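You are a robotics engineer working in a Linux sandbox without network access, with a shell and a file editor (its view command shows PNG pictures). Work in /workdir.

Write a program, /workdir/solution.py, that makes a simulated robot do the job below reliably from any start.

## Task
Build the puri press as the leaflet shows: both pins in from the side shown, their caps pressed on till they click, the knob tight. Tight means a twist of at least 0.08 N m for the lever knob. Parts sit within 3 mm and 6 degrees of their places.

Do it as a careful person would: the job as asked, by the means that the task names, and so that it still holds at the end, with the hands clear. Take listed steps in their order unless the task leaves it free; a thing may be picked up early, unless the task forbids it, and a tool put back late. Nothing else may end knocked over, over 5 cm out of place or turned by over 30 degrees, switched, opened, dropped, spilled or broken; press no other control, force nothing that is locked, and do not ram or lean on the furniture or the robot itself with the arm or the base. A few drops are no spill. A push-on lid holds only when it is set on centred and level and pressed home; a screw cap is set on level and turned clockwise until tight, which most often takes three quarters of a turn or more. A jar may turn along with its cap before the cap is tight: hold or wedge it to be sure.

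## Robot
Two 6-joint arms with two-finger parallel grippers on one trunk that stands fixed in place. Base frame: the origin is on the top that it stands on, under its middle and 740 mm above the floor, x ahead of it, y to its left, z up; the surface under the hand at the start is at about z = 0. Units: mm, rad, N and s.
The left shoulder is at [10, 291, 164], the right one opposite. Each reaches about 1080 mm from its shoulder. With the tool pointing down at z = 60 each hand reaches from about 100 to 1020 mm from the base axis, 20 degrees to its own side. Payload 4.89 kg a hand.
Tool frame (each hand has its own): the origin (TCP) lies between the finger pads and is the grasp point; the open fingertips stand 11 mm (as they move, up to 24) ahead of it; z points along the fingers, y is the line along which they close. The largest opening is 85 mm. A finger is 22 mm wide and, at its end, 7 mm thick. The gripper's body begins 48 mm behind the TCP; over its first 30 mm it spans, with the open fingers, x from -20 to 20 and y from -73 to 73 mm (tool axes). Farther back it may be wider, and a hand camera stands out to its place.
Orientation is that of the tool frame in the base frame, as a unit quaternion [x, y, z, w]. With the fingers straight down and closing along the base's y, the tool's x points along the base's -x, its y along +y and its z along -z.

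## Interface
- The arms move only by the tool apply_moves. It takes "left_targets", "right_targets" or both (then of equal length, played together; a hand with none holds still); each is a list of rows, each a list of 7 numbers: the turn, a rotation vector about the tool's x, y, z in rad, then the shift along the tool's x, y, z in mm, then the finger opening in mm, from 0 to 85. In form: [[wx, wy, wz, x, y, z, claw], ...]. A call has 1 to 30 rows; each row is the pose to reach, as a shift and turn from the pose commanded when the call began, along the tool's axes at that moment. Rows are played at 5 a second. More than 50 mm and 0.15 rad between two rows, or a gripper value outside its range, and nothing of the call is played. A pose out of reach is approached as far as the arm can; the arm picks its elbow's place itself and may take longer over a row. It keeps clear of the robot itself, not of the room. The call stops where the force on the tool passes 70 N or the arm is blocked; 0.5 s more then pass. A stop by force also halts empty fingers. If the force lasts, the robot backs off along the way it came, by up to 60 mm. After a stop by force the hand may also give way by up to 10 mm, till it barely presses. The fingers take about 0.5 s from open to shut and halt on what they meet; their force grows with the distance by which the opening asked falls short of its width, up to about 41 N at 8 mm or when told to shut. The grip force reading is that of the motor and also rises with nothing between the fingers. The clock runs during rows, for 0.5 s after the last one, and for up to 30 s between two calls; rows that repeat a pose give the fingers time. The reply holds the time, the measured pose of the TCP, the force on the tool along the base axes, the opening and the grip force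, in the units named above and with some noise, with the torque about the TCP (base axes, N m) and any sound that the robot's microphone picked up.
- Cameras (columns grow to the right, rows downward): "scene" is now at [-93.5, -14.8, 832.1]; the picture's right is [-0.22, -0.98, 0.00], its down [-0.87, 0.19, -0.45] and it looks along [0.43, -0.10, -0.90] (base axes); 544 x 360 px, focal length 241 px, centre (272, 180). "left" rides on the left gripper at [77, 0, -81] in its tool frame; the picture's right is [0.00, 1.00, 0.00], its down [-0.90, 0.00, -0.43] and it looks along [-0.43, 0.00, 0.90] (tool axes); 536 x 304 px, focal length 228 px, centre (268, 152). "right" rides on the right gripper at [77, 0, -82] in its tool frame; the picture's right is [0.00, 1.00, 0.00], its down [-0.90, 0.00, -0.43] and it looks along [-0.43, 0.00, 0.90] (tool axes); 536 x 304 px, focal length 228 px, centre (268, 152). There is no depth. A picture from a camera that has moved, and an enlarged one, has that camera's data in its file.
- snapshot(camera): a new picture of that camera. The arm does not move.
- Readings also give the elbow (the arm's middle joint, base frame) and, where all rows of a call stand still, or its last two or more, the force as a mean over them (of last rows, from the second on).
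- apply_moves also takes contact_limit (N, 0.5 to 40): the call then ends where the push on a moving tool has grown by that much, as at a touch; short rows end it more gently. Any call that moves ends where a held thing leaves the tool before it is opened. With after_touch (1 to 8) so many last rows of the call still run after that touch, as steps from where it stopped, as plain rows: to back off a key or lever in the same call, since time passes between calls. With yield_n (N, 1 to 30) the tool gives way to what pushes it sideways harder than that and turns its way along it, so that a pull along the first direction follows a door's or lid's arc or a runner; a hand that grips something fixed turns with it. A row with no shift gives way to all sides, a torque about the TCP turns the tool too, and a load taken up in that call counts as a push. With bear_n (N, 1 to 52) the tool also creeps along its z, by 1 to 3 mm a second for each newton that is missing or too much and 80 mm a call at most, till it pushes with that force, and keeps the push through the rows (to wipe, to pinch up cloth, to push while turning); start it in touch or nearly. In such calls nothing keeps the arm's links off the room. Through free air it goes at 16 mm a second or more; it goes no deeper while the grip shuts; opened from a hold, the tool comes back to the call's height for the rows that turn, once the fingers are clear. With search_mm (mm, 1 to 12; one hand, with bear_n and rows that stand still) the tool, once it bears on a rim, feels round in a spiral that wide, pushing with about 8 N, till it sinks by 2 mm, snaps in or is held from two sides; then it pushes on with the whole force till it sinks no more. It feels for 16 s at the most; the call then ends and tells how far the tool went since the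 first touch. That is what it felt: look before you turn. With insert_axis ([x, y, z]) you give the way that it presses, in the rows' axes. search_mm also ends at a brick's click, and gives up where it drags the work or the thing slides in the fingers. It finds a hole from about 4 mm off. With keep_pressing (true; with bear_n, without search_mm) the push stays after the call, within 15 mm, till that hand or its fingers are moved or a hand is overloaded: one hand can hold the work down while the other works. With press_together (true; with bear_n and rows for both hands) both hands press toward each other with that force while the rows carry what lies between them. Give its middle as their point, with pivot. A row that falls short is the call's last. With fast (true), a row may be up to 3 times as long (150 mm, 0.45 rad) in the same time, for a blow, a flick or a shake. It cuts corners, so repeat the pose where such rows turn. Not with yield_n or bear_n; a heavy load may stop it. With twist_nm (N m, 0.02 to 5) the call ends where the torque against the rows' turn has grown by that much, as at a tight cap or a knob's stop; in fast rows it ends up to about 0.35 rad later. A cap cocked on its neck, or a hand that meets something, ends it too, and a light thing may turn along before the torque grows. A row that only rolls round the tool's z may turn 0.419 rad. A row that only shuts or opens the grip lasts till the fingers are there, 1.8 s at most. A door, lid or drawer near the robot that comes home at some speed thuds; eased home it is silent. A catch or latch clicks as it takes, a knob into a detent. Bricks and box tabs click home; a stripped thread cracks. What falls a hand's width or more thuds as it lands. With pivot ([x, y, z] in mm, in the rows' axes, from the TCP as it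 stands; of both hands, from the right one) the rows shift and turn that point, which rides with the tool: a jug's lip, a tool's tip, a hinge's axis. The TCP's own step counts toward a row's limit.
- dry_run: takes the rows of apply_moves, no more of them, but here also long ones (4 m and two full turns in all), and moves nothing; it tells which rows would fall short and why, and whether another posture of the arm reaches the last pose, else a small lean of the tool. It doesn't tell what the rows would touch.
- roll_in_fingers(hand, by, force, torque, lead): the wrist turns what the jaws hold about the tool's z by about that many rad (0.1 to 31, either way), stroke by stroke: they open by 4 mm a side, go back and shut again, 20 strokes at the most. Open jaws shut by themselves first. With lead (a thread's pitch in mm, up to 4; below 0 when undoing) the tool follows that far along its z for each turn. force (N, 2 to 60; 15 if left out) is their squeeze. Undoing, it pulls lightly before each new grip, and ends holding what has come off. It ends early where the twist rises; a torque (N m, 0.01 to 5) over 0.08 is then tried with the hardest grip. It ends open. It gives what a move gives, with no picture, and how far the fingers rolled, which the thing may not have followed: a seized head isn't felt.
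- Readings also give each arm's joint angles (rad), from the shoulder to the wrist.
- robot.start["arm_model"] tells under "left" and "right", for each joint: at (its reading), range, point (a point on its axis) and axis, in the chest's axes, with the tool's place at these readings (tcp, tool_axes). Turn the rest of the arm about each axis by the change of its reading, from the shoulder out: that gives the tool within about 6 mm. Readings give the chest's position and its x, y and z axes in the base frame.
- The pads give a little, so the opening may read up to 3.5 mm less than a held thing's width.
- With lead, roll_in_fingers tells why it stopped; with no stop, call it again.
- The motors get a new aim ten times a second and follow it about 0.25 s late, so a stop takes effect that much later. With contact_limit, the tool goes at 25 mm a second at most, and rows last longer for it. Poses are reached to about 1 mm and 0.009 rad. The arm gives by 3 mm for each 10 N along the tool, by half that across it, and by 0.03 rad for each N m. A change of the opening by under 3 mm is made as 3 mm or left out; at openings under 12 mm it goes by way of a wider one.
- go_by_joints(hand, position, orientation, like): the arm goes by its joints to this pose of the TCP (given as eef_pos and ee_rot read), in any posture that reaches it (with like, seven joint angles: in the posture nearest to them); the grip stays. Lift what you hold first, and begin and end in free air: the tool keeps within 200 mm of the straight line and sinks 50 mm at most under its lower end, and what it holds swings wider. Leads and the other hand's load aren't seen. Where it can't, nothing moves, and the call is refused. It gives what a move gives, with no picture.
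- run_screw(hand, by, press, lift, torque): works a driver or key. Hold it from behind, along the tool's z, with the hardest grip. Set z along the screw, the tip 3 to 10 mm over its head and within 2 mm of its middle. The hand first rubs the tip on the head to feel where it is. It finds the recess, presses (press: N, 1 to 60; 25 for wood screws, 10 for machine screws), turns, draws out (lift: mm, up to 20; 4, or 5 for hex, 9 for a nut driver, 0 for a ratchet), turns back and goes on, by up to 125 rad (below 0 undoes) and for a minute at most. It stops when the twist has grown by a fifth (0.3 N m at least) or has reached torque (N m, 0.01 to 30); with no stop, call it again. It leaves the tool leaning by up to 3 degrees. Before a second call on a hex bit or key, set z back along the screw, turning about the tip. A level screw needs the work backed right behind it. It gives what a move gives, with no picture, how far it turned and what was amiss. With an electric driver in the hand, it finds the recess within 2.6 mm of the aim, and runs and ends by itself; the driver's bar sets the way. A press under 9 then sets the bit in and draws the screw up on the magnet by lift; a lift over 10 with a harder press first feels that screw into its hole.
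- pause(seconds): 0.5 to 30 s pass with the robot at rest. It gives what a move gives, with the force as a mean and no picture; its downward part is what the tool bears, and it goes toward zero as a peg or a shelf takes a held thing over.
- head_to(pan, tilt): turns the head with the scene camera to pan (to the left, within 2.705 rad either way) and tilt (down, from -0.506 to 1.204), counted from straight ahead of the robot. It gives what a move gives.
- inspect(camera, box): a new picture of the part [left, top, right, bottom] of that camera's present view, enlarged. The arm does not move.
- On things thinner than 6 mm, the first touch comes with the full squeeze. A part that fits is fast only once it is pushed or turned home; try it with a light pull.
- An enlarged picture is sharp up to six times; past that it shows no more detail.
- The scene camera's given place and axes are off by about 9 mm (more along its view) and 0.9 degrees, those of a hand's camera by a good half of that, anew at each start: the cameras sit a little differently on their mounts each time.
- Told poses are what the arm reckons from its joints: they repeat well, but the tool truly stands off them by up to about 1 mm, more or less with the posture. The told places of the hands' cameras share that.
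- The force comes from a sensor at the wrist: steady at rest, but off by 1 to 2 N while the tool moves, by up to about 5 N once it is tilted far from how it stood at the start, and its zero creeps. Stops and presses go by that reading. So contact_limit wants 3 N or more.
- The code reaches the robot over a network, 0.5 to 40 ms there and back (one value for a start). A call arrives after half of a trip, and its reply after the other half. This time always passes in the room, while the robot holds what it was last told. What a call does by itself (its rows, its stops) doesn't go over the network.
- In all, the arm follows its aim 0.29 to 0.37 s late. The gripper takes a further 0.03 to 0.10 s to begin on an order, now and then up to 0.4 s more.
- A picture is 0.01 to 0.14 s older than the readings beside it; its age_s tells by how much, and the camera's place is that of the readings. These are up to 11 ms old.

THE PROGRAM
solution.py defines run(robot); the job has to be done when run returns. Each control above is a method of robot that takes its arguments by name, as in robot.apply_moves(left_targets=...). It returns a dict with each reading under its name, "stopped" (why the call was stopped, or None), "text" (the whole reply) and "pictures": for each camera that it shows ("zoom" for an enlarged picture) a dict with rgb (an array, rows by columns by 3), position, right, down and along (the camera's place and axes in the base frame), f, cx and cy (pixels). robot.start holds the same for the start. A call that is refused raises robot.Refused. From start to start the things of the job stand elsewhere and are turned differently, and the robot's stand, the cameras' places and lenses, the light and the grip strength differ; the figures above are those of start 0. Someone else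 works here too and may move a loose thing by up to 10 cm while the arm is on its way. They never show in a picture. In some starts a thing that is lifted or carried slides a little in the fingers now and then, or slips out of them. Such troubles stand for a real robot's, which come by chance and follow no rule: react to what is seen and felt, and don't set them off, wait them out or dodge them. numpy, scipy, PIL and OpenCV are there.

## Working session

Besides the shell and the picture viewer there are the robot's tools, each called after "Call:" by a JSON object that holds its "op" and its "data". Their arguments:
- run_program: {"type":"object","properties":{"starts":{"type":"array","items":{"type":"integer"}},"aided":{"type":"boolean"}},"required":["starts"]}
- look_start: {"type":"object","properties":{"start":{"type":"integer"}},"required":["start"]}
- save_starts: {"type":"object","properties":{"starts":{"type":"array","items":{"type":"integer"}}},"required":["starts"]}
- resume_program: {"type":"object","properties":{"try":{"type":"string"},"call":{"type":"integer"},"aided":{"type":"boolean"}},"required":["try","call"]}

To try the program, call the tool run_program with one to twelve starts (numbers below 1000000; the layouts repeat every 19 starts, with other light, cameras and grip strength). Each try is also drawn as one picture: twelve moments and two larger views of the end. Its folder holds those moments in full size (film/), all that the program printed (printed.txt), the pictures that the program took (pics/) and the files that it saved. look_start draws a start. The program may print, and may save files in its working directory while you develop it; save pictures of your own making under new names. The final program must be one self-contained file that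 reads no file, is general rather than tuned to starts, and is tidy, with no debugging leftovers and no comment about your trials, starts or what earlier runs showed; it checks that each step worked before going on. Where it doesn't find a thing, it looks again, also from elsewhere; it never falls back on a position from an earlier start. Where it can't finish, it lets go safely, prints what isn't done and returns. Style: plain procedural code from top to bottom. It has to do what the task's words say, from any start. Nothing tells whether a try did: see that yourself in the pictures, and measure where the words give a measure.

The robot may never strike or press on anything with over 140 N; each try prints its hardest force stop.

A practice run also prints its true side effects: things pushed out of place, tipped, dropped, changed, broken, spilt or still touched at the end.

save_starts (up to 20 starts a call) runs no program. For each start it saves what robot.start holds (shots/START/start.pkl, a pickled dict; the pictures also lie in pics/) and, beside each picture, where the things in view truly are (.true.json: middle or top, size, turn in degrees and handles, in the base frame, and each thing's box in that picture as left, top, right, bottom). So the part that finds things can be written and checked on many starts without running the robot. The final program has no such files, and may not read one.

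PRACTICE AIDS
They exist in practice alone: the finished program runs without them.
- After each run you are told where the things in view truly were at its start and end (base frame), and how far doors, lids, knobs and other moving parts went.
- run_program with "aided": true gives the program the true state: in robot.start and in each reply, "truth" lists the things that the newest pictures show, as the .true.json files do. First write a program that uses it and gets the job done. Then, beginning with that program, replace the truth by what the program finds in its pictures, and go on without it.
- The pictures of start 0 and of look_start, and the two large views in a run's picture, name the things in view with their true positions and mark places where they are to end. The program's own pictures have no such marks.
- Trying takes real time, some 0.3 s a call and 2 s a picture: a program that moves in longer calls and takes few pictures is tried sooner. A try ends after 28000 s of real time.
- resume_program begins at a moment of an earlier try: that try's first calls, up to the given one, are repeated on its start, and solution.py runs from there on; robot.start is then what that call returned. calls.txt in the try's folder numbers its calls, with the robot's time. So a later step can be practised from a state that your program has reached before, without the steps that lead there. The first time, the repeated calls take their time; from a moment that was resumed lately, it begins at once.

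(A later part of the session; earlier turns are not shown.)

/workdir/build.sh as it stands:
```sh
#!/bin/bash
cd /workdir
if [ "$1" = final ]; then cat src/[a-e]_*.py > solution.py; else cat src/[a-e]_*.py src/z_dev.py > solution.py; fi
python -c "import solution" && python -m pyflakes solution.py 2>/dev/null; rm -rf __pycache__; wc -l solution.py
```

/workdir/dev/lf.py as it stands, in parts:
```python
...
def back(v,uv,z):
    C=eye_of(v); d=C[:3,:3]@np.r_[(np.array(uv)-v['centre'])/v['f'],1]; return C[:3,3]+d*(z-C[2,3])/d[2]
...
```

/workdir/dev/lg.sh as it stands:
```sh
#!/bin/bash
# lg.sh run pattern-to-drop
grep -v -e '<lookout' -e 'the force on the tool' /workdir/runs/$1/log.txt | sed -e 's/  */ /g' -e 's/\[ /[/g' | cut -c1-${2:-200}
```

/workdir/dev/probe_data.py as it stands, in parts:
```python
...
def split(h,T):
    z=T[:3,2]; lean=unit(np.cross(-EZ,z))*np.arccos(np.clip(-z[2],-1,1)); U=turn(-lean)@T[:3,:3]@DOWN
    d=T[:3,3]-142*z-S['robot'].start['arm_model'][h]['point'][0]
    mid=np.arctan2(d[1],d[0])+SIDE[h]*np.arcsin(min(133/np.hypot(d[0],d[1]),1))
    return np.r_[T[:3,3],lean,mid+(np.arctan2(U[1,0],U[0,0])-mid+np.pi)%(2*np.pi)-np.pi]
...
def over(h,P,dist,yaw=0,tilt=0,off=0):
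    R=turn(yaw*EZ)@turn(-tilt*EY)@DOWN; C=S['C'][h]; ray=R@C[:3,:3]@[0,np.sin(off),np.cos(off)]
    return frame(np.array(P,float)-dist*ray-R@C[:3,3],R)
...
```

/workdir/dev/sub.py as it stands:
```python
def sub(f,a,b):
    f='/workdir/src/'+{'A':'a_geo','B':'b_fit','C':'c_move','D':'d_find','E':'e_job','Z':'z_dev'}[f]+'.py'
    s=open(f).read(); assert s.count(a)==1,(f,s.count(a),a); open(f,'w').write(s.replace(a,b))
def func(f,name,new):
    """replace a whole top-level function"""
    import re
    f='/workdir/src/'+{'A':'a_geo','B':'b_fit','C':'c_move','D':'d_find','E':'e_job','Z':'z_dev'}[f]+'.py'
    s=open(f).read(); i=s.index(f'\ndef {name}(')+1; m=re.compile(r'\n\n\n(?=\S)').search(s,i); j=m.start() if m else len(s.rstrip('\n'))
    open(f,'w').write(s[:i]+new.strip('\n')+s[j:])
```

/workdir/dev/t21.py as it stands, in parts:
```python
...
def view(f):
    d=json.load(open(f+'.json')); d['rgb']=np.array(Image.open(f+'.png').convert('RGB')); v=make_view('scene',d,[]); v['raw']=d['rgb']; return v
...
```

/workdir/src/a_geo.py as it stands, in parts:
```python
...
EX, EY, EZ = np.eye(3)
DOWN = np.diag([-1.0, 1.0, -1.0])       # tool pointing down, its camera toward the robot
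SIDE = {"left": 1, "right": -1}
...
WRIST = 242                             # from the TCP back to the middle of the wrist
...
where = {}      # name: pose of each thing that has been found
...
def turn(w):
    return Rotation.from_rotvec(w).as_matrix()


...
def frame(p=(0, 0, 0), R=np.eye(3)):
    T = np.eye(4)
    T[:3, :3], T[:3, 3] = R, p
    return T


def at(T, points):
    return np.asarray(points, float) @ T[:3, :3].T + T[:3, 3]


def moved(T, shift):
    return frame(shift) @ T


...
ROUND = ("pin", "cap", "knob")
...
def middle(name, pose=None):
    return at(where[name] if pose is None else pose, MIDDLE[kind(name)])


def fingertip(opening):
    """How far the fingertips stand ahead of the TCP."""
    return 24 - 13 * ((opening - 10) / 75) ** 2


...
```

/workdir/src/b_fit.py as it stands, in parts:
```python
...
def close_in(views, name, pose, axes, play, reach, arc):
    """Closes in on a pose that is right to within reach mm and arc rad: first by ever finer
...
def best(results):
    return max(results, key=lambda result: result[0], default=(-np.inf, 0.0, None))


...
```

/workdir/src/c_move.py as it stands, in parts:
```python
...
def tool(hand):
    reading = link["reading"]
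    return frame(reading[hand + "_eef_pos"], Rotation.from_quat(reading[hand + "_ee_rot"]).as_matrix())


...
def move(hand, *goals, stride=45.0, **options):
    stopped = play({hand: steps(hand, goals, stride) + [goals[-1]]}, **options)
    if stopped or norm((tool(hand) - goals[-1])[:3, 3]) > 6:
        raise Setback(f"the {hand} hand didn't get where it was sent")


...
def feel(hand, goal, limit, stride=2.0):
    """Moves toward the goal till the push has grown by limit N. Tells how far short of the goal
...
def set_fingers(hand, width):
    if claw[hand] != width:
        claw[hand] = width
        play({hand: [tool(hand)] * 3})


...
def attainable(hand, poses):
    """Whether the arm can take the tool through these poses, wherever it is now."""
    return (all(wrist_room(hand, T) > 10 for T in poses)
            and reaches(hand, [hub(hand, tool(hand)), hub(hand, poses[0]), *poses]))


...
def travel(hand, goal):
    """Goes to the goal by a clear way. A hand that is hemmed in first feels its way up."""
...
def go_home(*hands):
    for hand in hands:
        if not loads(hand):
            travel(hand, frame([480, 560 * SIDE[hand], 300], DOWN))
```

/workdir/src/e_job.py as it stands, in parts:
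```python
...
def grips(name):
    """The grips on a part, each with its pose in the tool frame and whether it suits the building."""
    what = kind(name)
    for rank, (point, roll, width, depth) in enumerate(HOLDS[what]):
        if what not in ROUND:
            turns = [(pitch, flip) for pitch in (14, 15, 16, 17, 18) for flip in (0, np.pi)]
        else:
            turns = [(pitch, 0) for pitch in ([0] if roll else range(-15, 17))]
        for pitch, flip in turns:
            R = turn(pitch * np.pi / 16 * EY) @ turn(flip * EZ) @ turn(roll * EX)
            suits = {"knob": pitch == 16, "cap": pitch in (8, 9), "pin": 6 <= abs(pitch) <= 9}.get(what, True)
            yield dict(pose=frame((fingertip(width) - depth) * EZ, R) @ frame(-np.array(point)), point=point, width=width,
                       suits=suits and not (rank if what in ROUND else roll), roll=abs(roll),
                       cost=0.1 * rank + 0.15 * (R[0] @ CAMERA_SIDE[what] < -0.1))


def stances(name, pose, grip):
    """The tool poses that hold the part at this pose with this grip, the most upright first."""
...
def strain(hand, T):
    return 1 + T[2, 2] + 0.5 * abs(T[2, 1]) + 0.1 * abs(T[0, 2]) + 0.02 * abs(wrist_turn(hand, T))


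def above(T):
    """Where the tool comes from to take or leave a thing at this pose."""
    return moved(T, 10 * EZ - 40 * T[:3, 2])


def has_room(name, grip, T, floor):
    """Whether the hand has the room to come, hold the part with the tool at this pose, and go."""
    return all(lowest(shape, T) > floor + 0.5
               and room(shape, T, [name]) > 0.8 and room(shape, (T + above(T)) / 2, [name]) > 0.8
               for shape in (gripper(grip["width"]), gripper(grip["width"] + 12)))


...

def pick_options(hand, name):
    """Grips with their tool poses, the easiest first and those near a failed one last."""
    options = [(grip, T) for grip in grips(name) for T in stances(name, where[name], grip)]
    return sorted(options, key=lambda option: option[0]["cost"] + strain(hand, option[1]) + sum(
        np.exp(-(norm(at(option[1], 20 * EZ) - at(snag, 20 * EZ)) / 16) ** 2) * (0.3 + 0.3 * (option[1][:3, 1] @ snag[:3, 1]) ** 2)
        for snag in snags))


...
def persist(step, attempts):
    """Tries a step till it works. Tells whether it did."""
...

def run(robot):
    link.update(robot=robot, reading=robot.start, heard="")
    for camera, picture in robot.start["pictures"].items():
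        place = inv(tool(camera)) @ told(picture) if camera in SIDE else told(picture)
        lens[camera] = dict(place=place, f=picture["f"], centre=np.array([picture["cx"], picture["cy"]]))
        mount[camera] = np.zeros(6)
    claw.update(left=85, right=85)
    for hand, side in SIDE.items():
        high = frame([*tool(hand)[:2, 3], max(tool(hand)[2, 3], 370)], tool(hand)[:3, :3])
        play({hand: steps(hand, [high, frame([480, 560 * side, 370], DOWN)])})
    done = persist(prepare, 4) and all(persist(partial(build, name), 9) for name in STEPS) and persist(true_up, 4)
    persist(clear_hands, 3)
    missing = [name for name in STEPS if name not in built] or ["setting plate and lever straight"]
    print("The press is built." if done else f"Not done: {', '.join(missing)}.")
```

Call:
{"op": "resume_program", "data": {"try": "029_start965", "call": 276, "aided": true}}

```text
start 965: the program ran to its end; ended at 571 s after 112 calls; force stops 0; side effects: none; picture: runs/030_start965/film.png
truly, at the start (base frame, mm): press plate middle [269.0, 195.0, 25.0], turned -90.0 degrees; press lever middle [195.0, -150.0, 33.0], turned 112.0 degrees; hinge pin middle [137.0, 243.0, 26.0], turned -85.0 degrees; hinge pin middle [137.0, 139.0, 26.0], turned -85.0 degrees; lever knob middle [356.0, -245.0, 28.0], turned 7.0 degrees; pin cap middle [149.0, -233.0, 28.0], turned 0.0 degrees; pin cap middle [209.0, -233.0, 28.0], turned 0.0 degrees; puri press leaflet middle [515.0, -28.0, 133.0], turned -90.0 degrees
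truly, at the end (base frame, mm): press plate middle [245.0, -1.0, 45.0], turned -91.0 degrees; press lever middle [243.0, 0.0, 71.0], turned -91.0 degrees; hinge pin middle [136.0, 243.0, 26.0], turned -1.0 degrees; hinge pin middle [324.0, 1.0, 42.0], turned 180.0 degrees; lever knob middle [355.0, -245.0, 28.0], turned 7.0 degrees; pin cap middle [324.0, -32.0, 42.0], turned 0.0 degrees; press base middle [232.0, 0.0, 45.0], turned -90.0 degrees; small bamboo board middle [239.0, 0.0, 13.0], turned -90.0 degrees; puri press leaflet middle [515.0, -28.0, 133.0], turned -90.0 degrees
Setback: the lever can't be brought to its place.
```

```bash
cd /workdir && dev/lg.sh $(ls runs | tail -1) 230 | grep -v '^ [a-z]' | head -60
```

```text
 407.9 77 build LEVER 1
 407.9 77 overview (0.5,)
 428.4 125 <take_stock d000
 460.9 156 <identify lever True [255.5 196.5 22.8] z[-1. 0. 0.] yaw-90.0 sh [0.71 0.72] d001
 460.9 157 <plan_pick left [256. 220. 42.] z[-0. -0. -1.] x[0. 1. -0.] rest None dry 12
 466.0 163 <identify lever True [255.5 196.5 23. ] z[-1. 0. 0.] yaw-90.0 sh [0.72 0.73 0.77] d002
 471.1 167 <feel left short 0.0 F[-0.2 0.1 0.5]
 472.2 168 <settle left [-0.42 -0.15 0.08] 0.010
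 475.5 175 <pick_up opening 16.0 grip 40.0
 475.5 175 hand_over lever
 485.8 194 <identify lever True [290.4 1.5 130.7] z[-0.01 -0.71 0.71] yaw-0.2 sh [0.81 0.72] d003
 490.6 199 <feel right short 0.0 F[-0.6 -1.9 0.4]
 490.6 199 <settle right [0.02 -0.17 -0.15] 0.004
 495.2 207 <pick_up opening 16.0 grip 39.6
 495.2 207 line_up lever
 498.9 211 !! line_up the lever can't be brought to its place
 498.9 211 !! build the lever can't be brought to its place
 498.9 211 build LEVER 2
 498.9 211 overview (1.0,)
 506.8 227 <take_stock d004
 506.8 228 put_down lever
 515.0 240 <feel right short 13.9 F[-0.6 -1.3 0.5]
 515.0 240 <lower right height -1.1 F[-0.6 -1.3 0.5]
 532.3 262 <identify lever True [277.9 174.2 20.3] z[0.01 -0. 1. ] yaw0.3 sh [0.71 0.78] d005
 534.4 265 <plan_pick left [255. 174. 39.] z[-0.01 0. -1. ] x[-1. -0. 0.01] rest None dry 31
 538.8 272 <identify lever True [277.8 174.1 20.5] z[0.01 -0. 1. ] yaw0.3 sh [0.69 0.8 0.69] d006
 543.8 276 <feel left short 0.0 F[-0.3 0.1 0.5]
 546.0 278 <settle left [-0.47 -0.05 -0.08] 0.011
 549.3 284 <pick_up opening 16.0 grip 39.9
 549.3 284 line_up lever
 557.4 300 <measure lever rel [-0.05 0.5 50.82] rot [0.01 0. -0.01] base [231.16 0.36 11.71] -0.44 sh [0.6 0.73 0.63 0.83] off 0.40 mid -0.1 inhand [-0.72 0.78 -0.95] 0.006 d007
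 560.0 306 <measure lever rel [-0.11 -0.02 26. ] rot [0.01 0. 0. ] base [231.17 0.17 11.42] -0.54 sh [0.54 0.76 0.59 0.84] off 0.45 mid 0.4 inhand [-0.81 0.7 -0.68] 0.007 d008
 562.6 310 <settle left [0.24 -0.82 -0.01] 0.005
 567.1 318 <feel left short 3.5 F[0.7 0.2 -2. ]
 567.1 318 <lower left height 0.5 F[0.7 0.2 -2. ]
 570.3 322 check lever
 570.3 324 <measure lever rel [0.34 0.58 -0.04] rot [0.01 0. -0. ] base [231.19 -0.01 11.41] -0.59 sh [0.69 0.74 0.63 0.79] off 0.41 mid 0.2 d009
 570.3 324 end
```

```bash
cd /workdir && dev/lg.sh 022_start967 200 | grep -v '^ [a-z]' | awk '/build PLATE 0/,/line_up/'; dev/lg.sh 022_start965 200 | grep -v '^ [a-z]' | awk '/build PLATE 0/,/line_up/'; for r in 964 963; do dev/lg.sh 022_start$r 200 | grep -v '^ [a-z]' | grep -e 'check' -A1 | grep measure;  dev/lg.sh 022_start$r 200 | grep -v '^ [a-z]' | awk '/true_up 0/,/end/'; done
```

```text
 69.3 234 build PLATE 0
 107.5 268 <identify plate True [354.2 194.7 19. ] z[-0. -0. 1.] yaw-0.1 sh [0.73 0.69] d001
 107.5 269 <plan_pick left [369. 195. 44.] z[0. 0. -1.] x[1. -0. 0.] rest None dry 29
 114.6 282 <identify plate True [354. 194.6 19.2] z[-0. -0. 1.] yaw-0.1 sh [0.75 0.72 0.03] d002
 114.6 282 !! pick_up the plate isn't where it was
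 114.6 282 !! build the plate isn't where it was
 114.6 282 build PLATE 1
 114.6 282 overview (0.5,)
 139.5 317 <take_stock d003
 152.1 333 <identify plate True [379. 230.2 18.9] z[0. -0. 1.] yaw0.1 sh [0.71 0.64] d004
 152.1 335 <plan_pick left [394. 230. 44.] z[-0. 0. -1.] x[1. 0. -0.] rest None dry 43
 159.2 343 <identify plate True [378.8 230.1 19.5] z[0. -0.01 1. ] yaw0.2 sh [0.73 0.74 0.68] d005
 164.0 348 <feel left short 0.0 F[-0.3 0.3 1.1]
 164.0 348 <settle left [-0.16 0.03 0.21] 0.005
 167.2 354 <pick_up opening 17.9 grip 32.9
 167.2 354 line_up plate
 72.0 239 build PLATE 0
 110.4 274 <identify plate True [254.4 196. 18.6] z[-0. -0. 1.] yaw-0.1 sh [0.71 0.71] d001
 110.4 275 <plan_pick left [269. 196. 44.] z[0. 0. -1.] x[1. -0. 0.] rest None dry 29
 117.7 286 <identify plate True [254.5 196. 18.3] z[-0. -0. 1.] yaw-0.1 sh [0.61 0.67 0.02] d002
 117.7 286 !! pick_up the plate isn't where it was
 117.7 286 !! build the plate isn't where it was
 117.7 286 build PLATE 1
 117.7 286 overview (0.5,)
 142.2 322 <take_stock d003
 155.8 340 <identify plate True [274.9 153.2 18.4] z[-0. -0. 1.] yaw0.4 sh [0.75 0.75] d004
 155.8 341 <plan_pick left [290. 153. 43.] z[0. 0. -1.] x[1. 0.01 0. ] rest None dry 43
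 163.2 350 <identify plate True [274.8 153.2 18.9] z[-0. -0. 1.] yaw0.4 sh [0.77 0.78 0.72] d005
 168.1 355 <feel left short 0.0 F[-0.1 -0.1 0.3]
 168.1 355 <settle left [0.15 -0.07 0.21] 0.005
 171.5 361 <pick_up opening 18.0 grip 39.7
 171.5 361 line_up plate
 139.9 333 <measure plate rel [-0.06 0.41 0.15] rot [0. 0. -0.] base [330.72 49.92 12.01] -0.02 sh [0.63 0.65 0.69 0.73] off 0.34 mid 0.4 d005
 202.5 442 <measure far pin rel [0.14 0.93 4.64] rot [0.01 0. 1. ] base [330.91 49.63 12.15] -0.12 sh [0.67 0.61 0.72 0.69] off 0.42 d012
 281.5 579 <measure far cap rel [0.47 -0.16 0.81] rot [-0.04 -0.01 1. ] base [330.32 46.14 13.43] -1.13 sh [0.58 0.55 0.76 0.73] off 0.31 d017
 329.8 650 <measure lever rel [-0.14 0.14 -0.18] rot [-0.01 -0. 0. ] base [331.34 48.34 11.35] -1.82 sh [0.65 0.64 0.82 0.72] off 0.37 mid 0.4 d022
 388.3 743 <measure near pin rel [0.25 0.71 5.4 ] rot [-0. -0.01 1. ] base [331.31 48.29 11.52] -1.71 sh [0.77 0.64 0.73 0.83] off 0.27 d029
 460.9 868 <measure near cap rel [-0.2 0.19 1. ] rot [0.04 -0. 1. ] base [331.44 47.7 11.96] -1.52 sh [0.68 0.66 0.88 0.76] off 0.40 d034
 679.9 1172 <measure knob rel [-0.08 0.08 0.01] rot [-0. -0.01 1. ] base [331.44 47.7 11.96] -1.52 sh [0.71 0.53 0.81 0.87] off 0.33 d039
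 679.9 1172 true_up 0
 698.9 1196 <measure plate rel [0.13 0.21 0.23] rot [-0. 0. -0.] base [330.92 48.25 11.4 ] -1.50 sh [0.61 0.64 0.7 0.71] off 0.25 mid 0.2 d040
 698.9 1200 <measure lever rel [-1.14 -0.8 0.03] rot [0.03 -0. -0.01] base [330.87 48.24 11.37] -1.52 sh [0.61 0.64 0.73 0.77] off 0.23 mid -1.7 d041
 714.7 1214 <feel left short 0.0 F[0.1 -0.7 0.1]
 716.8 1217 <settle left [-0.72 -0.93 -0.51] 0.012
 719.2 1222 <feel left short 0.0 F[-0.9 0.5 0.5]
 722.2 1225 !! true_up the lever sat askew
 722.2 1225 true_up 1
 736.0 1244 <measure plate rel [0.2 0.08 0.06] rot [-0. -0. -0.01] base [330.83 47.93 11.11] -1.49 sh [0.64 0.65 0.7 0.76] off 0.25 mid 0.1 d042
 736.0 1248 <measure lever rel [-0.23 -0.66 0.13] rot [0.02 -0. -0.01] base [330.89 47.93 11.17] -1.46 sh [0.63 0.67 0.74 0.75] off 0.21 mid -2.1 d043
 752.3 1263 <feel right short 0.0 F[-0.7 1.1 0.5]
 752.3 1263 <settle right [-0.09 0.02 -0.14] 0.007
 754.9 1269 <feel right short 0.0 F[-1.7 1.7 -0.1]
 757.9 1272 !! true_up the lever sat askew
 757.9 1272 true_up 2
 772.6 1291 <measure plate rel [0.49 0.08 0.07] rot [-0. -0. -0.01] base [330.67 47.93 11.01] -1.49 sh [0.59 0.64 0.69 0.72] off 0.28 mid 0.1 d044
 772.6 1295 <measure lever rel [0.71 -0.88 0. ] rot [0.02 -0. -0. ] base [330.79 47.93 11.21] -1.42 sh [0.61 0.66 0.77 0.79] off 0.34 mid -1.3 d045
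 783.3 1305 end
 145.0 329 <measure plate rel [-0.23 0.26 -0.19] rot [0.01 -0. -0. ] base [231.9 50.53 12.23] 0.20 sh [0.58 0.63 0.71 0.73] off 0.47 mid 0.2 d005
 212.4 437 <measure far pin rel [-0.31 0.98 5.19] rot [-0.02 0.01 1. ] base [231.83 50.52 12.13] 0.12 sh [0.7 0.66 0.63 0.73] off 0.63 d012
 288.1 566 <measure far cap rel [-0.29 -0.44 1.52] rot [0.01 0.04 1. ] base [232.41 50.21 11.6 ] -0.42 sh [0.57 0.67 0.73 0.86] off 0.49 d017
 343.7 653 <measure lever rel [-0.83 -0.1 0.19] rot [-0.01 0. 0. ] base [232.54 50.43 11.43] -0.55 sh [0.55 0.64 0.71 0.71] off 0.31 mid 0.1 d022
 447.9 839 <measure near pin rel [0.18 0.91 5.44] rot [0.01 0.01 1. ] base [232.37 50.5 12.06] -0.48 sh [0.57 0.7 0.7 0.77] off 0.51 d031
 522.3 964 <measure near cap rel [0.13 0.07 1.07] rot [-0. -0.02 1. ] base [232.18 49.61 12.23] 0.08 sh [0.58 0.59 0.72 0.81] off 0.66 d036
 737.4 1283 <measure knob rel [-0.03 -0.12 0.07] rot [-0.01 -0.01 1. ] base [232.18 49.61 12.23] 0.08 sh [0.72 0.52 0.84 0.91] off 0.11 d041
 737.4 1283 true_up 0
 756.9 1309 <measure plate rel [-0.25 0.17 0.32] rot [0. -0. 0.] base [231.91 49.71 11.18] 0.17 sh [0.5 0.56 0.62 0.67] off 0.20 mid 0.1 d042
 756.9 1314 <measure lever rel [-1.54 -0.89 -0.04] rot [0.04 -0. -0. ] base [231.97 49.5 11.39] 0.22 sh [0.49 0.59 0.7 0.8 ] off 0.22 mid -1.3 d043
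 773.2 1333 <feel left short 0.0 F[-0.4 0.5 -1. ]
 775.3 1337 <settle left [0.29 0.64 -0.67] 0.007
 777.8 1342 <feel left short 0.0 F[-1.9 0.8 -1.3]
 780.9 1346 !! true_up the lever sat askew
 780.9 1346 true_up 1
 795.0 1368 <measure plate rel [-0.03 0.25 0.52] rot [0. -0. 0.01] base [231.67 49.45 11.14] 0.22 sh [0.48 0.61 0.65 0.67] off 0.18 mid 0.2 d044
 795.0 1372 <measure lever rel [-0.28 -0.48 0.15] rot [0.02 -0. -0. ] base [231.75 49.49 11.47] 0.24 sh [0.48 0.59 0.67 0.81] off 0.25 mid -0.7 d045
 805.6 1383 end
```

```bash
cd /workdir && awk '$2>=487 && $2<=489' runs/022_start958/calls.txt | head -5
cat > dev/b1.py <<'EOF'
def body():
    persist(partial(build,'knob'),2)
EOF
python dev/resume.py 022_start958 35 dev/b1.py
```

```text
348 488.1 s apply_moves
349 488.1 s inspect
350 488.1 s inspect
```

Call:
{"op": "resume_program", "data": {"try": "022_start958", "call": 350, "aided": true}}

```text
start 958: the program ran to its end; ended at 856 s after 164 calls; force stops 0; side effects: none; picture: runs/031_start958/film.png
truly, at the start (base frame, mm): press plate middle [374.0, 200.0, 25.0], turned 17.0 degrees; press lever middle [362.0, -161.0, 33.0], turned -105.0 degrees; hinge pin middle [237.0, 243.0, 26.0], turned -85.0 degrees; hinge pin middle [237.0, 139.0, 26.0], turned -85.0 degrees; lever knob middle [537.0, -268.0, 16.0], turned 108.0 degrees; pin cap middle [249.0, -233.0, 28.0], turned 0.0 degrees; pin cap middle [309.0, -233.0, 28.0], turned 0.0 degrees; puri press leaflet middle [608.0, -5.0, 133.0], turned -91.0 degrees; red chutney pot middle [528.0, 471.0, 26.0], turned -90.0 degrees; egg pakoda middle [444.0, 471.0, 25.0], turned -60.0 degrees; egg pakoda middle [368.0, 471.0, 25.0], turned 160.0 degrees; press base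 middle [332.0, 0.0, 45.0], turned -90.0 degrees
truly, at the end (base frame, mm): press plate middle [346.0, -2.0, 45.0], turned -91.0 degrees; press lever middle [343.0, -3.0, 71.0], turned -91.0 degrees; hinge pin middle [239.0, 2.0, 66.0], turned -180.0 degrees; lever knob middle [444.0, -5.0, 90.0], turned -117.0 degrees; pin cap middle [239.0, -31.0, 66.0], turned -175.0 degrees; pin cap middle [424.0, -35.0, 42.0], turned -1.0 degrees; puri press leaflet middle [608.0, -5.0, 133.0], turned -91.0 degrees; press base middle [332.0, -2.0, 45.0], turned -91.0 degrees; small bamboo board middle [340.0, 0.0, 13.0], turned -90.0 degrees
```

```bash
cd /workdir && dev/lg.sh $(ls runs | tail -1) 230 | grep -v '^ [a-z]' | grep -v -e '<feel' -e '<settle' | head -60
```

```text
 489.1 567 build KNOB 0
 506.8 590 <identify knob True [537. -269.2 15. ] z[0.02 0. -1. ] yaw25.0 sh [0.65 0.58] d000
 516.5 618 <plan_pick right [539. -281. 27.] z[-0.1 0.7 -0.71] x[-0.12 0.7 0.71] rest [367. 170. 40.] z[0.71 0. -0.71] x[-0.71 0. -0.71] dry 33
 527.9 629 <identify knob True [537.1 -269.4 15. ] z[0.02 0.01 -1. ] yaw25.0 sh [0.59 0.58 0.63] d001
 542.3 643 <pick_up opening 31.5 grip 43.0
 542.3 643 put_down knob
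 553.6 660 <lower right height 1.8 F[-0.8 0. 3.4]
 569.9 680 <identify knob True [385.2 169.9 27.1] z[0.99 -0. -0.17] yaw-179.8 sh [0.55 0.65] d002
 578.2 692 <plan_pick left [385. 170. 44.] z[0.02 -0. -1. ] x[-1. 0. -0.02] rest [357. 189. 44.] z[0. 0.19 -0.98] x[-0. -0.98 -0.19] dry 44
 584.7 702 <identify knob True [385.4 169.8 27.2] z[0.99 -0.01 -0.17] yaw179.8 sh [0.49 0.67 0.64] d003
 598.5 718 <pick_up opening 31.5 grip 42.8
 598.5 718 put_down knob
 606.0 728 <lower left height 0.9 F[0.3 0.1 0.9]
 617.0 745 <identify knob True [358.1 193.8 26.9] z[-0. 0.98 -0.18] yaw-88.7 sh [0.59 0.63] d004
 617.0 749 <plan_pick left [358. 205. 39.] z[0. -0.69 -0.72] x[-0. 0.72 -0.69] rest [357. 206. 40.] z[0. -0.83 -0.56] x[0. -0.56 0.83] dry 53
 625.4 755 <identify knob True [358. 193.7 27.6] z[-0. 0.98 -0.18] yaw-88.6 sh [0.56 0.7 0.55] d005
 635.4 766 <pick_up opening 31.5 grip 42.4
 635.4 766 put_down knob
 645.8 783 <lower left height -0.9 F[1.6 -4.2 0.1]
 658.4 799 <identify knob True [357.6 191.4 29.9] z[-0.01 -0. 1. ] yaw80.8 sh [0.78 0.76] d006
 658.4 800 <plan_pick left [357. 191. 46.] z[0.01 0. -1. ] x[-0.97 0.24 -0.01] rest None dry 61
 662.5 807 <identify knob True [357.6 191.5 30. ] z[-0.01 -0. 1. ] yaw80.8 sh [0.78 0.79 0.79] d007
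 671.0 818 <pick_up opening 31.5 grip 42.7
 671.0 818 line_up knob
 679.5 835 <measure knob rel [-0.2 0.12 52.47] rot [0.01 0.02 1. ] base [331.64 -2.85 12.52] -1.04 sh [0.68 0.66 0.66 0.78] off 0.47 inhand [-0.21 -0.24 -1.19] 0.001 d008
 683.3 842 <measure knob rel [-0.15 0.45 17.03] rot [0. 0. 1.] base [331.64 -2.85 12.52] -1.04 sh [0.67 0.66 0.68 0.79] off 0.25 inhand [-0.2 -0.53 -1.24] 0.005 d009
 687.4 849 <lower left height 8.0 F[0.2 -1.1 1.2]
 854.2 1068 <take_note the twist at the wrist rose to the torque asked for [] FL[0.4 -0.2 0.3] FR[-0.7 -0.5 0.4]
 855.9 1071 check knob
 855.9 1073 <measure knob rel [-0.01 -0.17 0.05] rot [-0. 0.01 1. ] base [331.64 -2.85 12.52] -1.04 sh [0.55 0.69 0.86 0.8 ] off 0.42 d010
 855.9 1073 end
```

Call:
{"op": "save_starts", "data": {"starts": [968,967,964,963]}}

```text
shots/968: start.pkl, pics/000_scene.true.json, pics/000_right.true.json, pics/000_left.true.json
shots/967: start.pkl, pics/000_scene.true.json, pics/000_right.true.json, pics/000_left.true.json
shots/964: start.pkl, pics/000_scene.true.json, pics/000_right.true.json, pics/000_left.true.json
shots/963: start.pkl, pics/000_scene.true.json, pics/000_right.true.json, pics/000_left.true.json
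```

```bash
cd /workdir && dev/lg.sh 022_start968 160 | grep -v '^ [a-z]' | grep -e build -e identify | head -30; awk '{ if (length($0)>120) n++ } END {print n}' src/[a-e]_*.py; awk '{ if (length($0)>130) n++ } END {print n}' src/[a-e]_*.py
```

```text
 69.1 225 build PLATE 0
 107.4 261 <identify plate True [305.2 195.8 18.9] z[-0. -0. 1.] yaw0.1 sh [0.78 0.73] d001
 114.6 270 <identify plate True [305. 195.8 19.4] z[-0. 0. 1.] yaw0.2 sh [0.72 0.75 0.66] d002
 140.6 317 build FAR PIN 0
 161.2 342 <identify far pin True [186.7 143.5 26.3] z[-0. 1. -0.01] yaw-88.0 sh [0.64 0.76] d006
 166.1 350 <identify far pin True [186.7 143.5 26.3] z[-0. 1. -0.01] yaw-88.1 sh [0.61 0.78 0.79] d007
 203.4 418 build FAR CAP 0
 220.1 438 <identify far cap True [199.4 -232.2 27.9] z[0.01 -1. 0.01] yaw-87.4 sh [0.72 0.71] d013
 225.2 446 <identify far cap True [199.5 -232.4 27.7] z[0. -1. 0.01] yaw-88.3 sh [0.7 0.84 0.68] d014
 282.7 564 build LEVER 0
 301.8 585 <identify lever True [291.1 -154.7 27.4] z[-0. 0.01 1. ] yaw-0.1 sh [0.79 0.78] d018
 306.7 593 <identify lever True [291. -154.6 27.5] z[-0. 0.01 1. ] yaw-0.1 sh [0.78 0.74 0.75] d019
 331.9 634 build NEAR PIN 0
 347.9 654 <identify near pin True [186. 247.5 25.8] z[-0.01 1. -0.01] yaw-89.2 sh [0.78 0.78] d023
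 352.9 662 <identify near pin True [185.9 247.5 25.8] z[-0.01 1. -0.01] yaw-89.2 sh [0.78 0.77 0.78] d024
 399.2 748 build NEAR CAP 0
 419.9 773 <identify near cap True [258.2 -232.3 27.8] z[0.01 -1. -0. ] yaw88.9 sh [0.72 0.74] d031
 425.0 780 <identify near cap True [258.4 -232.3 27.7] z[0.01 -1. -0.01] yaw89.9 sh [0.69 0.72 0.69] d032
 480.7 886 build KNOB 0
 498.9 907 <identify knob True [287.3 -288. 29.3] z[-0.01 0. 1. ] yaw-20.2 sh [0.84 0.8 ] d036
 503.7 912 <identify knob True [287.2 -288. 29.4] z[-0.01 0. 1. ] yaw-20.2 sh [0.86 0.82 0.88] d037
7
1
```

```bash
cd /workdir && awk '$2>=140 && $2<=141' runs/022_start968/calls.txt | head -5
cat > dev/b1.py <<'EOF'
def body():
    go_home('left')
    T=where['base']@frame([-93.2,0,50+fingertip(43)],DOWN)
    set_fingers('right',65); travel('right',moved(T,60*EZ)); feel('right',T,6,4); set_fingers('right',0)
    c=frame(middle('base')); G=frame([-10,55,0])@c@frame(R=turn(0.14*EZ))@inv(c)@tool('right')
    move('right',G,stride=4); set_fingers('right',65); move('right',moved(tool('right'),60*EZ)); go_home('right')
    for n in ('far pin','far cap'): persist(partial(build,n),4)
EOF
python dev/resume.py 022_start968 6 dev/b1.py
```

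```text
84 140.6 s apply_moves
85 140.7 s inspect
86 140.8 s inspect
```

Call:
{"op": "resume_program", "data": {"try": "022_start968", "call": 86, "aided": true}}

```text
start 968: the program ran to its end; ended at 327 s after 143 calls; force stops 0; side effects: none; picture: runs/033_start968/film.png
truly, at the start (base frame, mm): press plate middle [319.0, 195.0, 25.0], turned -90.0 degrees; press lever middle [293.0, -155.0, 33.0], turned -90.0 degrees; hinge pin middle [187.0, 243.0, 26.0], turned -85.0 degrees; hinge pin middle [187.0, 139.0, 26.0], turned -85.0 degrees; lever knob middle [288.0, -288.0, 28.0], turned 146.0 degrees; puri press leaflet middle [554.0, 42.0, 133.0], turned -86.0 degrees; red chutney pot middle [478.0, 471.0, 26.0], turned -90.0 degrees; egg pakoda middle [394.0, 471.0, 25.0], turned -60.0 degrees; press base middle [282.0, 0.0, 45.0], turned -90.0 degrees
truly, at the end (base frame, mm): press plate middle [285.0, 51.0, 45.0], turned -84.0 degrees; press lever middle [292.0, -155.0, 33.0], turned -90.0 degrees; hinge pin middle [186.0, 243.0, 26.0], turned -1.0 degrees; hinge pin middle [364.0, 62.0, 42.0], turned -174.0 degrees; lever knob middle [287.0, -288.0, 28.0], turned 146.0 degrees; pin cap middle [367.0, 29.0, 42.0], turned 6.0 degrees; press base middle [271.0, 51.0, 45.0], turned -84.0 degrees; small bamboo board middle [289.0, 0.0, 13.0], turned -90.0 degrees; puri press leaflet middle [554.0, 42.0, 133.0], turned -86.0 degrees; red chutney pot middle [478.0, 471.0, 26.0], turned -90.0 degrees; egg pakoda middle [394.0, 471.0, 25.0], turned -60.0 degrees; egg pakoda middle [318.0, 471.0, 25.0], turned 160.0 degrees; platter middle [400.0, 510.0, 6.0], turned -90.0 degrees
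Setback: the base isn't to be seen where it should be.
```

```bash
cd /workdir && dev/lg.sh $(ls runs | tail -1) 230 | grep -v -e '<feel' -e '<settle' | head -80
```

```text
 170.6 190 build FAR PIN 0
 182.2 204 <identify far pin True [186.7 143.7 26. ] z[-0. 1. -0.01] yaw-88.5 sh [0.64 0.77] d000
 182.2 205 <plan_pick left [187. 172. 44.] z[0. -0.01 -1. ] x[-0. 1. -0.01] rest None dry 10
 187.2 210 <identify far pin True [186.8 143.8 26. ] z[-0. 1. -0.01] yaw-88.3 sh [0.62 0.77 0.82] d001
 196.6 219 <pick_up opening 15.6 grip 41.2
 196.6 219 line_up far pin
 205.6 234 measure failed d002
 205.6 234 !! measure the base isn't to be seen where it should be
 205.6 234 !! line_up the base isn't to be seen where it should be
 205.6 234 !! build the base isn't to be seen where it should be
 205.6 234 build FAR PIN 1
 205.6 234 overview (0.5,)
 217.2 257 <take_stock d003
 leaflet [456.3 36.5 6.2] z[-0. 0. 1.] yaw3.7 0.69
 base [271.5 51.9 32. ] z[-0. 0. 1.] yaw6.1 0.54
 lever [292.6 -154.3 25.9] z[-0. 0. 1.] yaw0.0 0.60
 plate [271.9 51.7 40.2] z[-0. -0. 1.] yaw5.7 0.54
 far pin [375.5 12.3 92.2] z[0. 1. -0.01] yaw90.0 0.54
 near pin [186.2 248.2 25. ] z[-0.01 1. -0.01] yaw-89.5 0.65
 knob [289. -288.1 29.2] z[-0.02 0.04 1. ] yaw-20.3 0.68
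 far cap [199.6 -232.6 26.5] z[-0.03 -1. 0. ] yaw-93.7 0.62
 near cap [259.8 -232.5 26.8] z[-0.01 -1. -0. ] yaw85.1 0.60
 217.2 261 line_up far pin
 227.0 273 <measure far pin rel [-0.44 -50.14 3.21] rot [0.02 -0.01 1. ] base [272.15 51.44 12.4 ] 7.20 sh [0.63 0.77 0.7 0.78] off 0.50 inhand [0.08 -0.43 -0.72] 0.013 d004
 234.2 282 <measure far pin rel [0.43 -0.21 59.11] rot [0. 0.01 1. ] base [272.02 51.24 12.21] 7.07 sh [0.33 0.81 0.74 0.77] off 0.29 inhand [-0.66 -0.03 -0.29] 0.008 d005
 239.4 291 <measure far pin rel [0.21 -0.02 39.63] rot [0. 0. 1.] base [272.04 51.02 12.27] 7.33 sh [0.41 0.75 0.67 0.74] off 0.42 inhand [-0.66 0. -0.46] 0.008 d006
 244.6 301 <measure far pin rel [0.48 -0.19 4.89] rot [-0. -0.01 1. ] base [271.51 51.32 12.37] 7.01 sh [0.35 0.74 0.58 0.66] off 0.44 inhand [-0.68 -0.22 -0.44] 0.015 d007
 249.0 306 check far pin
 249.0 307 <measure far pin rel [0.19 1.09 5.1 ] rot [-0.02 -0.02 1. ] base [271.74 51.89 12.23] 6.69 sh [0.68 0.76 0.74 0.78] off 0.51 d008
 249.0 307 build FAR CAP 0
 261.8 320 <identify far cap True [199.2 -232.1 28.1] z[0.01 -1. 0. ] yaw-113.4 sh [0.73 0.68] d009
 261.8 323 <plan_pick right [205. -237. 45.] z[-0.31 -0. -0.95] x[0.01 -1. 0. ] rest None dry 35
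 267.1 329 <identify far cap True [199.4 -232.2 27.9] z[0.01 -1. 0.01] yaw-90.0 sh [0.7 0.74 0.7 ] d010
 277.6 340 <pick_up opening 17.5 grip 40.7
 277.6 340 line_up far cap
 286.8 355 <measure far cap rel [0.47 52.88 -0.38] rot [0. -0.02 1. ] base [271.42 51.9 11.75] 6.31 sh [0.69 0.6 0.64 0.71] off 0.51 inhand [-0.87 -0.12 -0.86] -0.026 d011
 292.3 364 <measure far cap rel [0.36 -0.2 15.84] rot [-0. -0.01 1. ] base [271.5 51.97 11.84] 6.48 sh [0.73 0.54 0.66 0.68] off 0.68 inhand [-1.17 -0.2 -1.01] -0.031 d012
 305.0 382 <brace left [357. 121. 55.] z[0.07 -0.52 -0.85] x[-0.09 0.85 -0.53] dry 43
 313.9 402 <take_note None ['heard: snap'] FL[-0.5 17.5 0.5] FR[1. -15.9 3.8]
 315.0 405 <squeeze True FL[0.1 12.2 -0.3] FR[1.1 -12.2 3.9]
 326.6 420 check far cap
 326.6 423 <measure far cap rel [-0.02 0.58 1.47] rot [-0.02 -0.03 1. ] base [271.34 51.14 11.44] 5.77 sh [0.55 0.57 0.87 0.75] off 0.18 d013
 326.6 423 end
```

```bash
cd /workdir && grep -h "Setback" runs/0{1[0-9],2[0-2]}_*/printed.txt | sort | uniq -c | sort -rn; grep -l slipped runs/*/printed.txt; grep -l "shifted too far" runs/*/printed.txt
```

```text
     23 Setback: the right hand has no clear way.
     17 Setback: the fingers didn't close on the near pin.
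     17 Setback: no hand can get at the knob.
     14 Setback: no hand can get at the far cap.
     12 Setback: the right hand didn't get where it was sent.
     11 Setback: the fingers met something on their way to the lever.
      9 Setback: there is nowhere to lay the lever.
      8 Setback: the knob won't lie right.
      6 Setback: the near cap caught on its way in.
      6 Setback: the lever sat askew.
      6 Setback: no hand can get at the far pin.
      4 Setback: the plate isn't where it was.
      3 Setback: the plate slipped out of the fingers.
      3 Setback: the lever slipped out of the fingers.
      3 Setback: the base isn't where it was.
      2 Setback: the lever caught on its way in.
      2 Setback: the knob isn't where it was.
      2 Setback: the knob isn't to be seen where it should be.
      2 Setback: the far pin doesn't sit right.
      2 Setback: no hand can get at the near cap.
      1 Setback: the right camera has nowhere to look from.
      1 Setback: the near cap isn't where it was.
      1 Setback: the lever can't be passed from hand to hand.
      1 Setback: the left hand can't get behind the hinge.
      1 Setback: the knob doesn't sit right.
      1 Setback: the fingers didn't close on the near cap.
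      1 Setback: the far pin won't line up.
      1 Setback: the far cap slipped out of the fingers.
      1 Setback: the far cap lies otherwise than it seemed.
      1 Setback: the far cap has shifted too far in the fingers.
      1 Setback: the far cap doesn't sit right.
      1 Setback: the far cap caught on its way in.
runs/014_start27/printed.txt
runs/015_start24/printed.txt
runs/019_start24/printed.txt
runs/021_start957/printed.txt
runs/020_start54/printed.txt
```

```bash
cd /workdir && awk '{ if (length($0)>120) print FILENAME": "$0 }' src/[a-e]_*.py; python - <<'EOF'
import ast,glob
for f in sorted(glob.glob('/workdir/src/[a-e]_*.py')):
    t=ast.parse(open(f).read())
    print(f.split('/')[-1],[ (n.name,n.end_lineno-n.lineno) for n in t.body if isinstance(n,ast.FunctionDef) and not ast.get_docstring(n)])
EOF
```

```text
src/b_fit.py:         rgb, logs = (cv2.resize(view[key], None, fx=shrink, fy=shrink, interpolation=cv2.INTER_AREA) for key in ("rgb", "logs"))
src/b_fit.py:     return np.stack(np.meshgrid(*(np.arange(-(r // step), r // step + 1) * step for r in reach)), -1).reshape(-1, len(reach))
src/b_fit.py:         return best(close_in(views, name, about @ frame(R=turn(angle * hinge)) @ inv(about) @ pose, axes, play, reach, 0)
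src/c_move.py:     points = at(T, -WRIST * EZ) + np.array([0 * back, 50 * back] + [100 * back + d * SIDE[hand] * across for d in (0, 65, 130)])
src/e_job.py:             yield dict(pose=frame((fingertip(width) - depth) * EZ, R) @ frame(-np.array(point)), point=point, width=width,
src/e_job.py:     return has_room(name, grip, T, floor) and attainable(hand, [above(T), moved(T, 5 * T[:3, 2]), moved(T, 10 * EZ), *also])
src/e_job.py:         np.exp(-(norm(at(option[1], 20 * EZ) - at(snag, 20 * EZ)) / 16) ** 2) * (0.3 + 0.3 * (option[1][:3, 1] @ snag[:3, 1]) ** 2)
a_geo.py [('unit', 1), ('turn', 1), ('rotvec', 1), ('frame', 3), ('at', 1), ('moved', 1), ('circle', 3), ('solid', 3), ('rod', 9), ('box', 9), ('ring', 4), ('eye', 2), ('lugs', 3), ('kind', 1), ('middle', 1), ('dots', 1), ('lowest', 1)]
b_fit.py [('told', 2), ('make_view', 3), ('eye_of', 1), ('pixels', 2), ('pixels_per_mm', 1), ('sample', 2), ('lattice', 1), ('best', 1)]
c_move.py [('tool', 2), ('opening', 1), ('force', 1), ('hand_shape', 1), ('loads', 1), ('fold', 1), ('wrist_turn', 1), ('move', 3), ('shift', 1), ('set_fingers', 3), ('reaches', 9), ('go_home', 3)]
d_find.py [('nearer_hand', 1)]
e_job.py [('goal', 1), ('strain', 1), ('workable', 1), ('floor_under', 1), ('rest_stance', 1), ('let_go', 4), ('put_down', 5), ('lay_aside', 6), ('withdraw', 3), ('lay_on', 4), ('screw_knob', 17), ('run', 13)]
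```

```bash
cd /workdir && cp -r src /tmp/src_bak1 && python - <<'EOF'
exec(open('dev/sub.py').read())
import re
def doc(f,name,text):
    p='/workdir/src/'+{'A':'a_geo','B':'b_fit','C':'c_move','D':'d_find','E':'e_job'}[f]+'.py'
    s=open(p).read(); m=re.search(r'^def '+name+r'\(.*\):\n',s,re.M); assert m,name
    open(p,'w').write(s[:m.end()]+f'    """{text}"""\n'+s[m.end():])
doc('A','at','The points, given in the frame T, in the frame that T is given in.')
doc('A','eye','The bored barrel with which plate and lever sit in their hinges.')
doc('A','lugs','The two lugs of one of the base\'s hinges.')
doc('B','told','The pose of the camera as the picture tells it.')
doc('B','make_view','A picture made ready for fitting; hands are the shapes and poses that may hide things in it.')
doc('B','eye_of','The corrected pose of the view\'s camera.')
doc('B','lattice','Evenly spaced points round the origin, as far out along each axis as reach tells.')
doc('C','move','Goes through the goals, and checks that the tool has got to the last one.')
doc('C','reaches','Whether a dry run takes the tool from where it is through the goals.')
doc('C','go_home','Takes those of the hands that are empty out to the side.')
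doc('E','goal','The pose that the part is to have.')
doc('E','strain','How awkward a tool pose is: 0 for straight down with the wrist in the middle of its range.')
doc('E','workable','Whether hand and arm can hold the part with the tool at this pose, and go to the other poses.')
doc('E','let_go','Opens the fingers from this width and draws them back.')
doc('E','lay_aside','Lays a held part down on the board.')
doc('E','withdraw','Draws a part that has caught back to where it was lined up.')
doc('E','lay_on','Lowers plate or lever between its lugs and lets go.')
doc('E','screw_knob','Sets the knob on its stud and turns it down till it takes nearly twice the twist asked for.')
sub('B','''        rgb, logs = (cv2.resize(view[key], None, fx=shrink, fy=shrink, interpolation=cv2.INTER_AREA) for key in ("rgb", "logs"))
''','''        rgb, logs = (cv2.resize(view[key], None, fx=shrink, fy=shrink, interpolation=cv2.INTER_AREA)
                     for key in ("rgb", "logs"))
''')
sub('B','''    return np.stack(np.meshgrid(*(np.arange(-(r // step), r // step + 1) * step for r in reach)), -1).reshape(-1, len(reach))
''','''    ticks = [np.arange(-(r // step), r // step + 1) * step for r in reach]
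    return np.stack(np.meshgrid(*ticks), -1).reshape(-1, len(reach))
''')
sub('B','''        return best(close_in(views, name, about @ frame(R=turn(angle * hinge)) @ inv(about) @ pose, axes, play, reach, 0)
                    for angle in np.linspace(-1.4, 1.4, 9))
''','''        turned = [about @ frame(R=turn(angle * hinge)) @ inv(about) @ pose for angle in np.linspace(-1.4, 1.4, 9)]
        return best(close_in(views, name, guess, axes, play, reach, 0) for guess in turned)
''')
sub('C','''    points = at(T, -WRIST * EZ) + np.array([0 * back, 50 * back] + [100 * back + d * SIDE[hand] * across for d in (0, 65, 130)])
''','''    links = np.array([(0, 0), (50, 0), (100, 0), (100, 65), (100, 130)])
    points = at(T, -WRIST * EZ) + links @ [back, SIDE[hand] * across]
''')
sub('E','''            yield dict(pose=frame((fingertip(width) - depth) * EZ, R) @ frame(-np.array(point)), point=point, width=width,
                       suits=suits and not (rank if what in ROUND else roll), roll=abs(roll),
''','''            yield dict(pose=frame((fingertip(width) - depth) * EZ, R) @ frame(-np.array(point)),
                       point=point, width=width, roll=abs(roll), suits=suits and not (rank if what in ROUND else roll),
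''')
sub('E','''    return has_room(name, grip, T, floor) and attainable(hand, [above(T), moved(T, 5 * T[:3, 2]), moved(T, 10 * EZ), *also])
''','''    poses = [above(T), moved(T, 5 * T[:3, 2]), moved(T, 10 * EZ), *also]
    return has_room(name, grip, T, floor) and attainable(hand, poses)
''')
func('E','pick_options','''def snagged(T):
    """How like a failed grip the one at this tool pose is."""
    near = [np.exp(-(norm(at(T, 20 * EZ) - at(snag, 20 * EZ)) / 16) ** 2) for snag in snags]
    return np.dot(near, [0.3 + 0.3 * (T[:3, 1] @ snag[:3, 1]) ** 2 for snag in snags])


def pick_options(hand, name):
    """Grips with their tool poses, the easiest first and those near a failed one last."""
    options = [(grip, T) for grip in grips(name) for T in stances(name, where[name], grip)]
    return sorted(options, key=lambda option: option[0]["cost"] + strain(hand, option[1]) + snagged(option[1]))
''')
sub('E','''    """The grips on a part, each with its pose in the tool frame and whether it suits the building."""''',
'''    """The grips on a part. Each has the part's pose in the tool frame, the roll by which it is off
    upright, whether it suits the building, and a cost that ranks it."""''')
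sub('E','''def run(robot):
''','''def run(robot):
    """Finds everything, builds the parts on in the leaflet's order, and looks the press over."""
''')
EOF
./build.sh; awk '{ if (length($0)>120) print FILENAME": "$0 }' src/[a-e]_*.py; python -c "
import numpy as np; print(np.dot([],[]))"
```

```text
1615 solution.py
0.0
```

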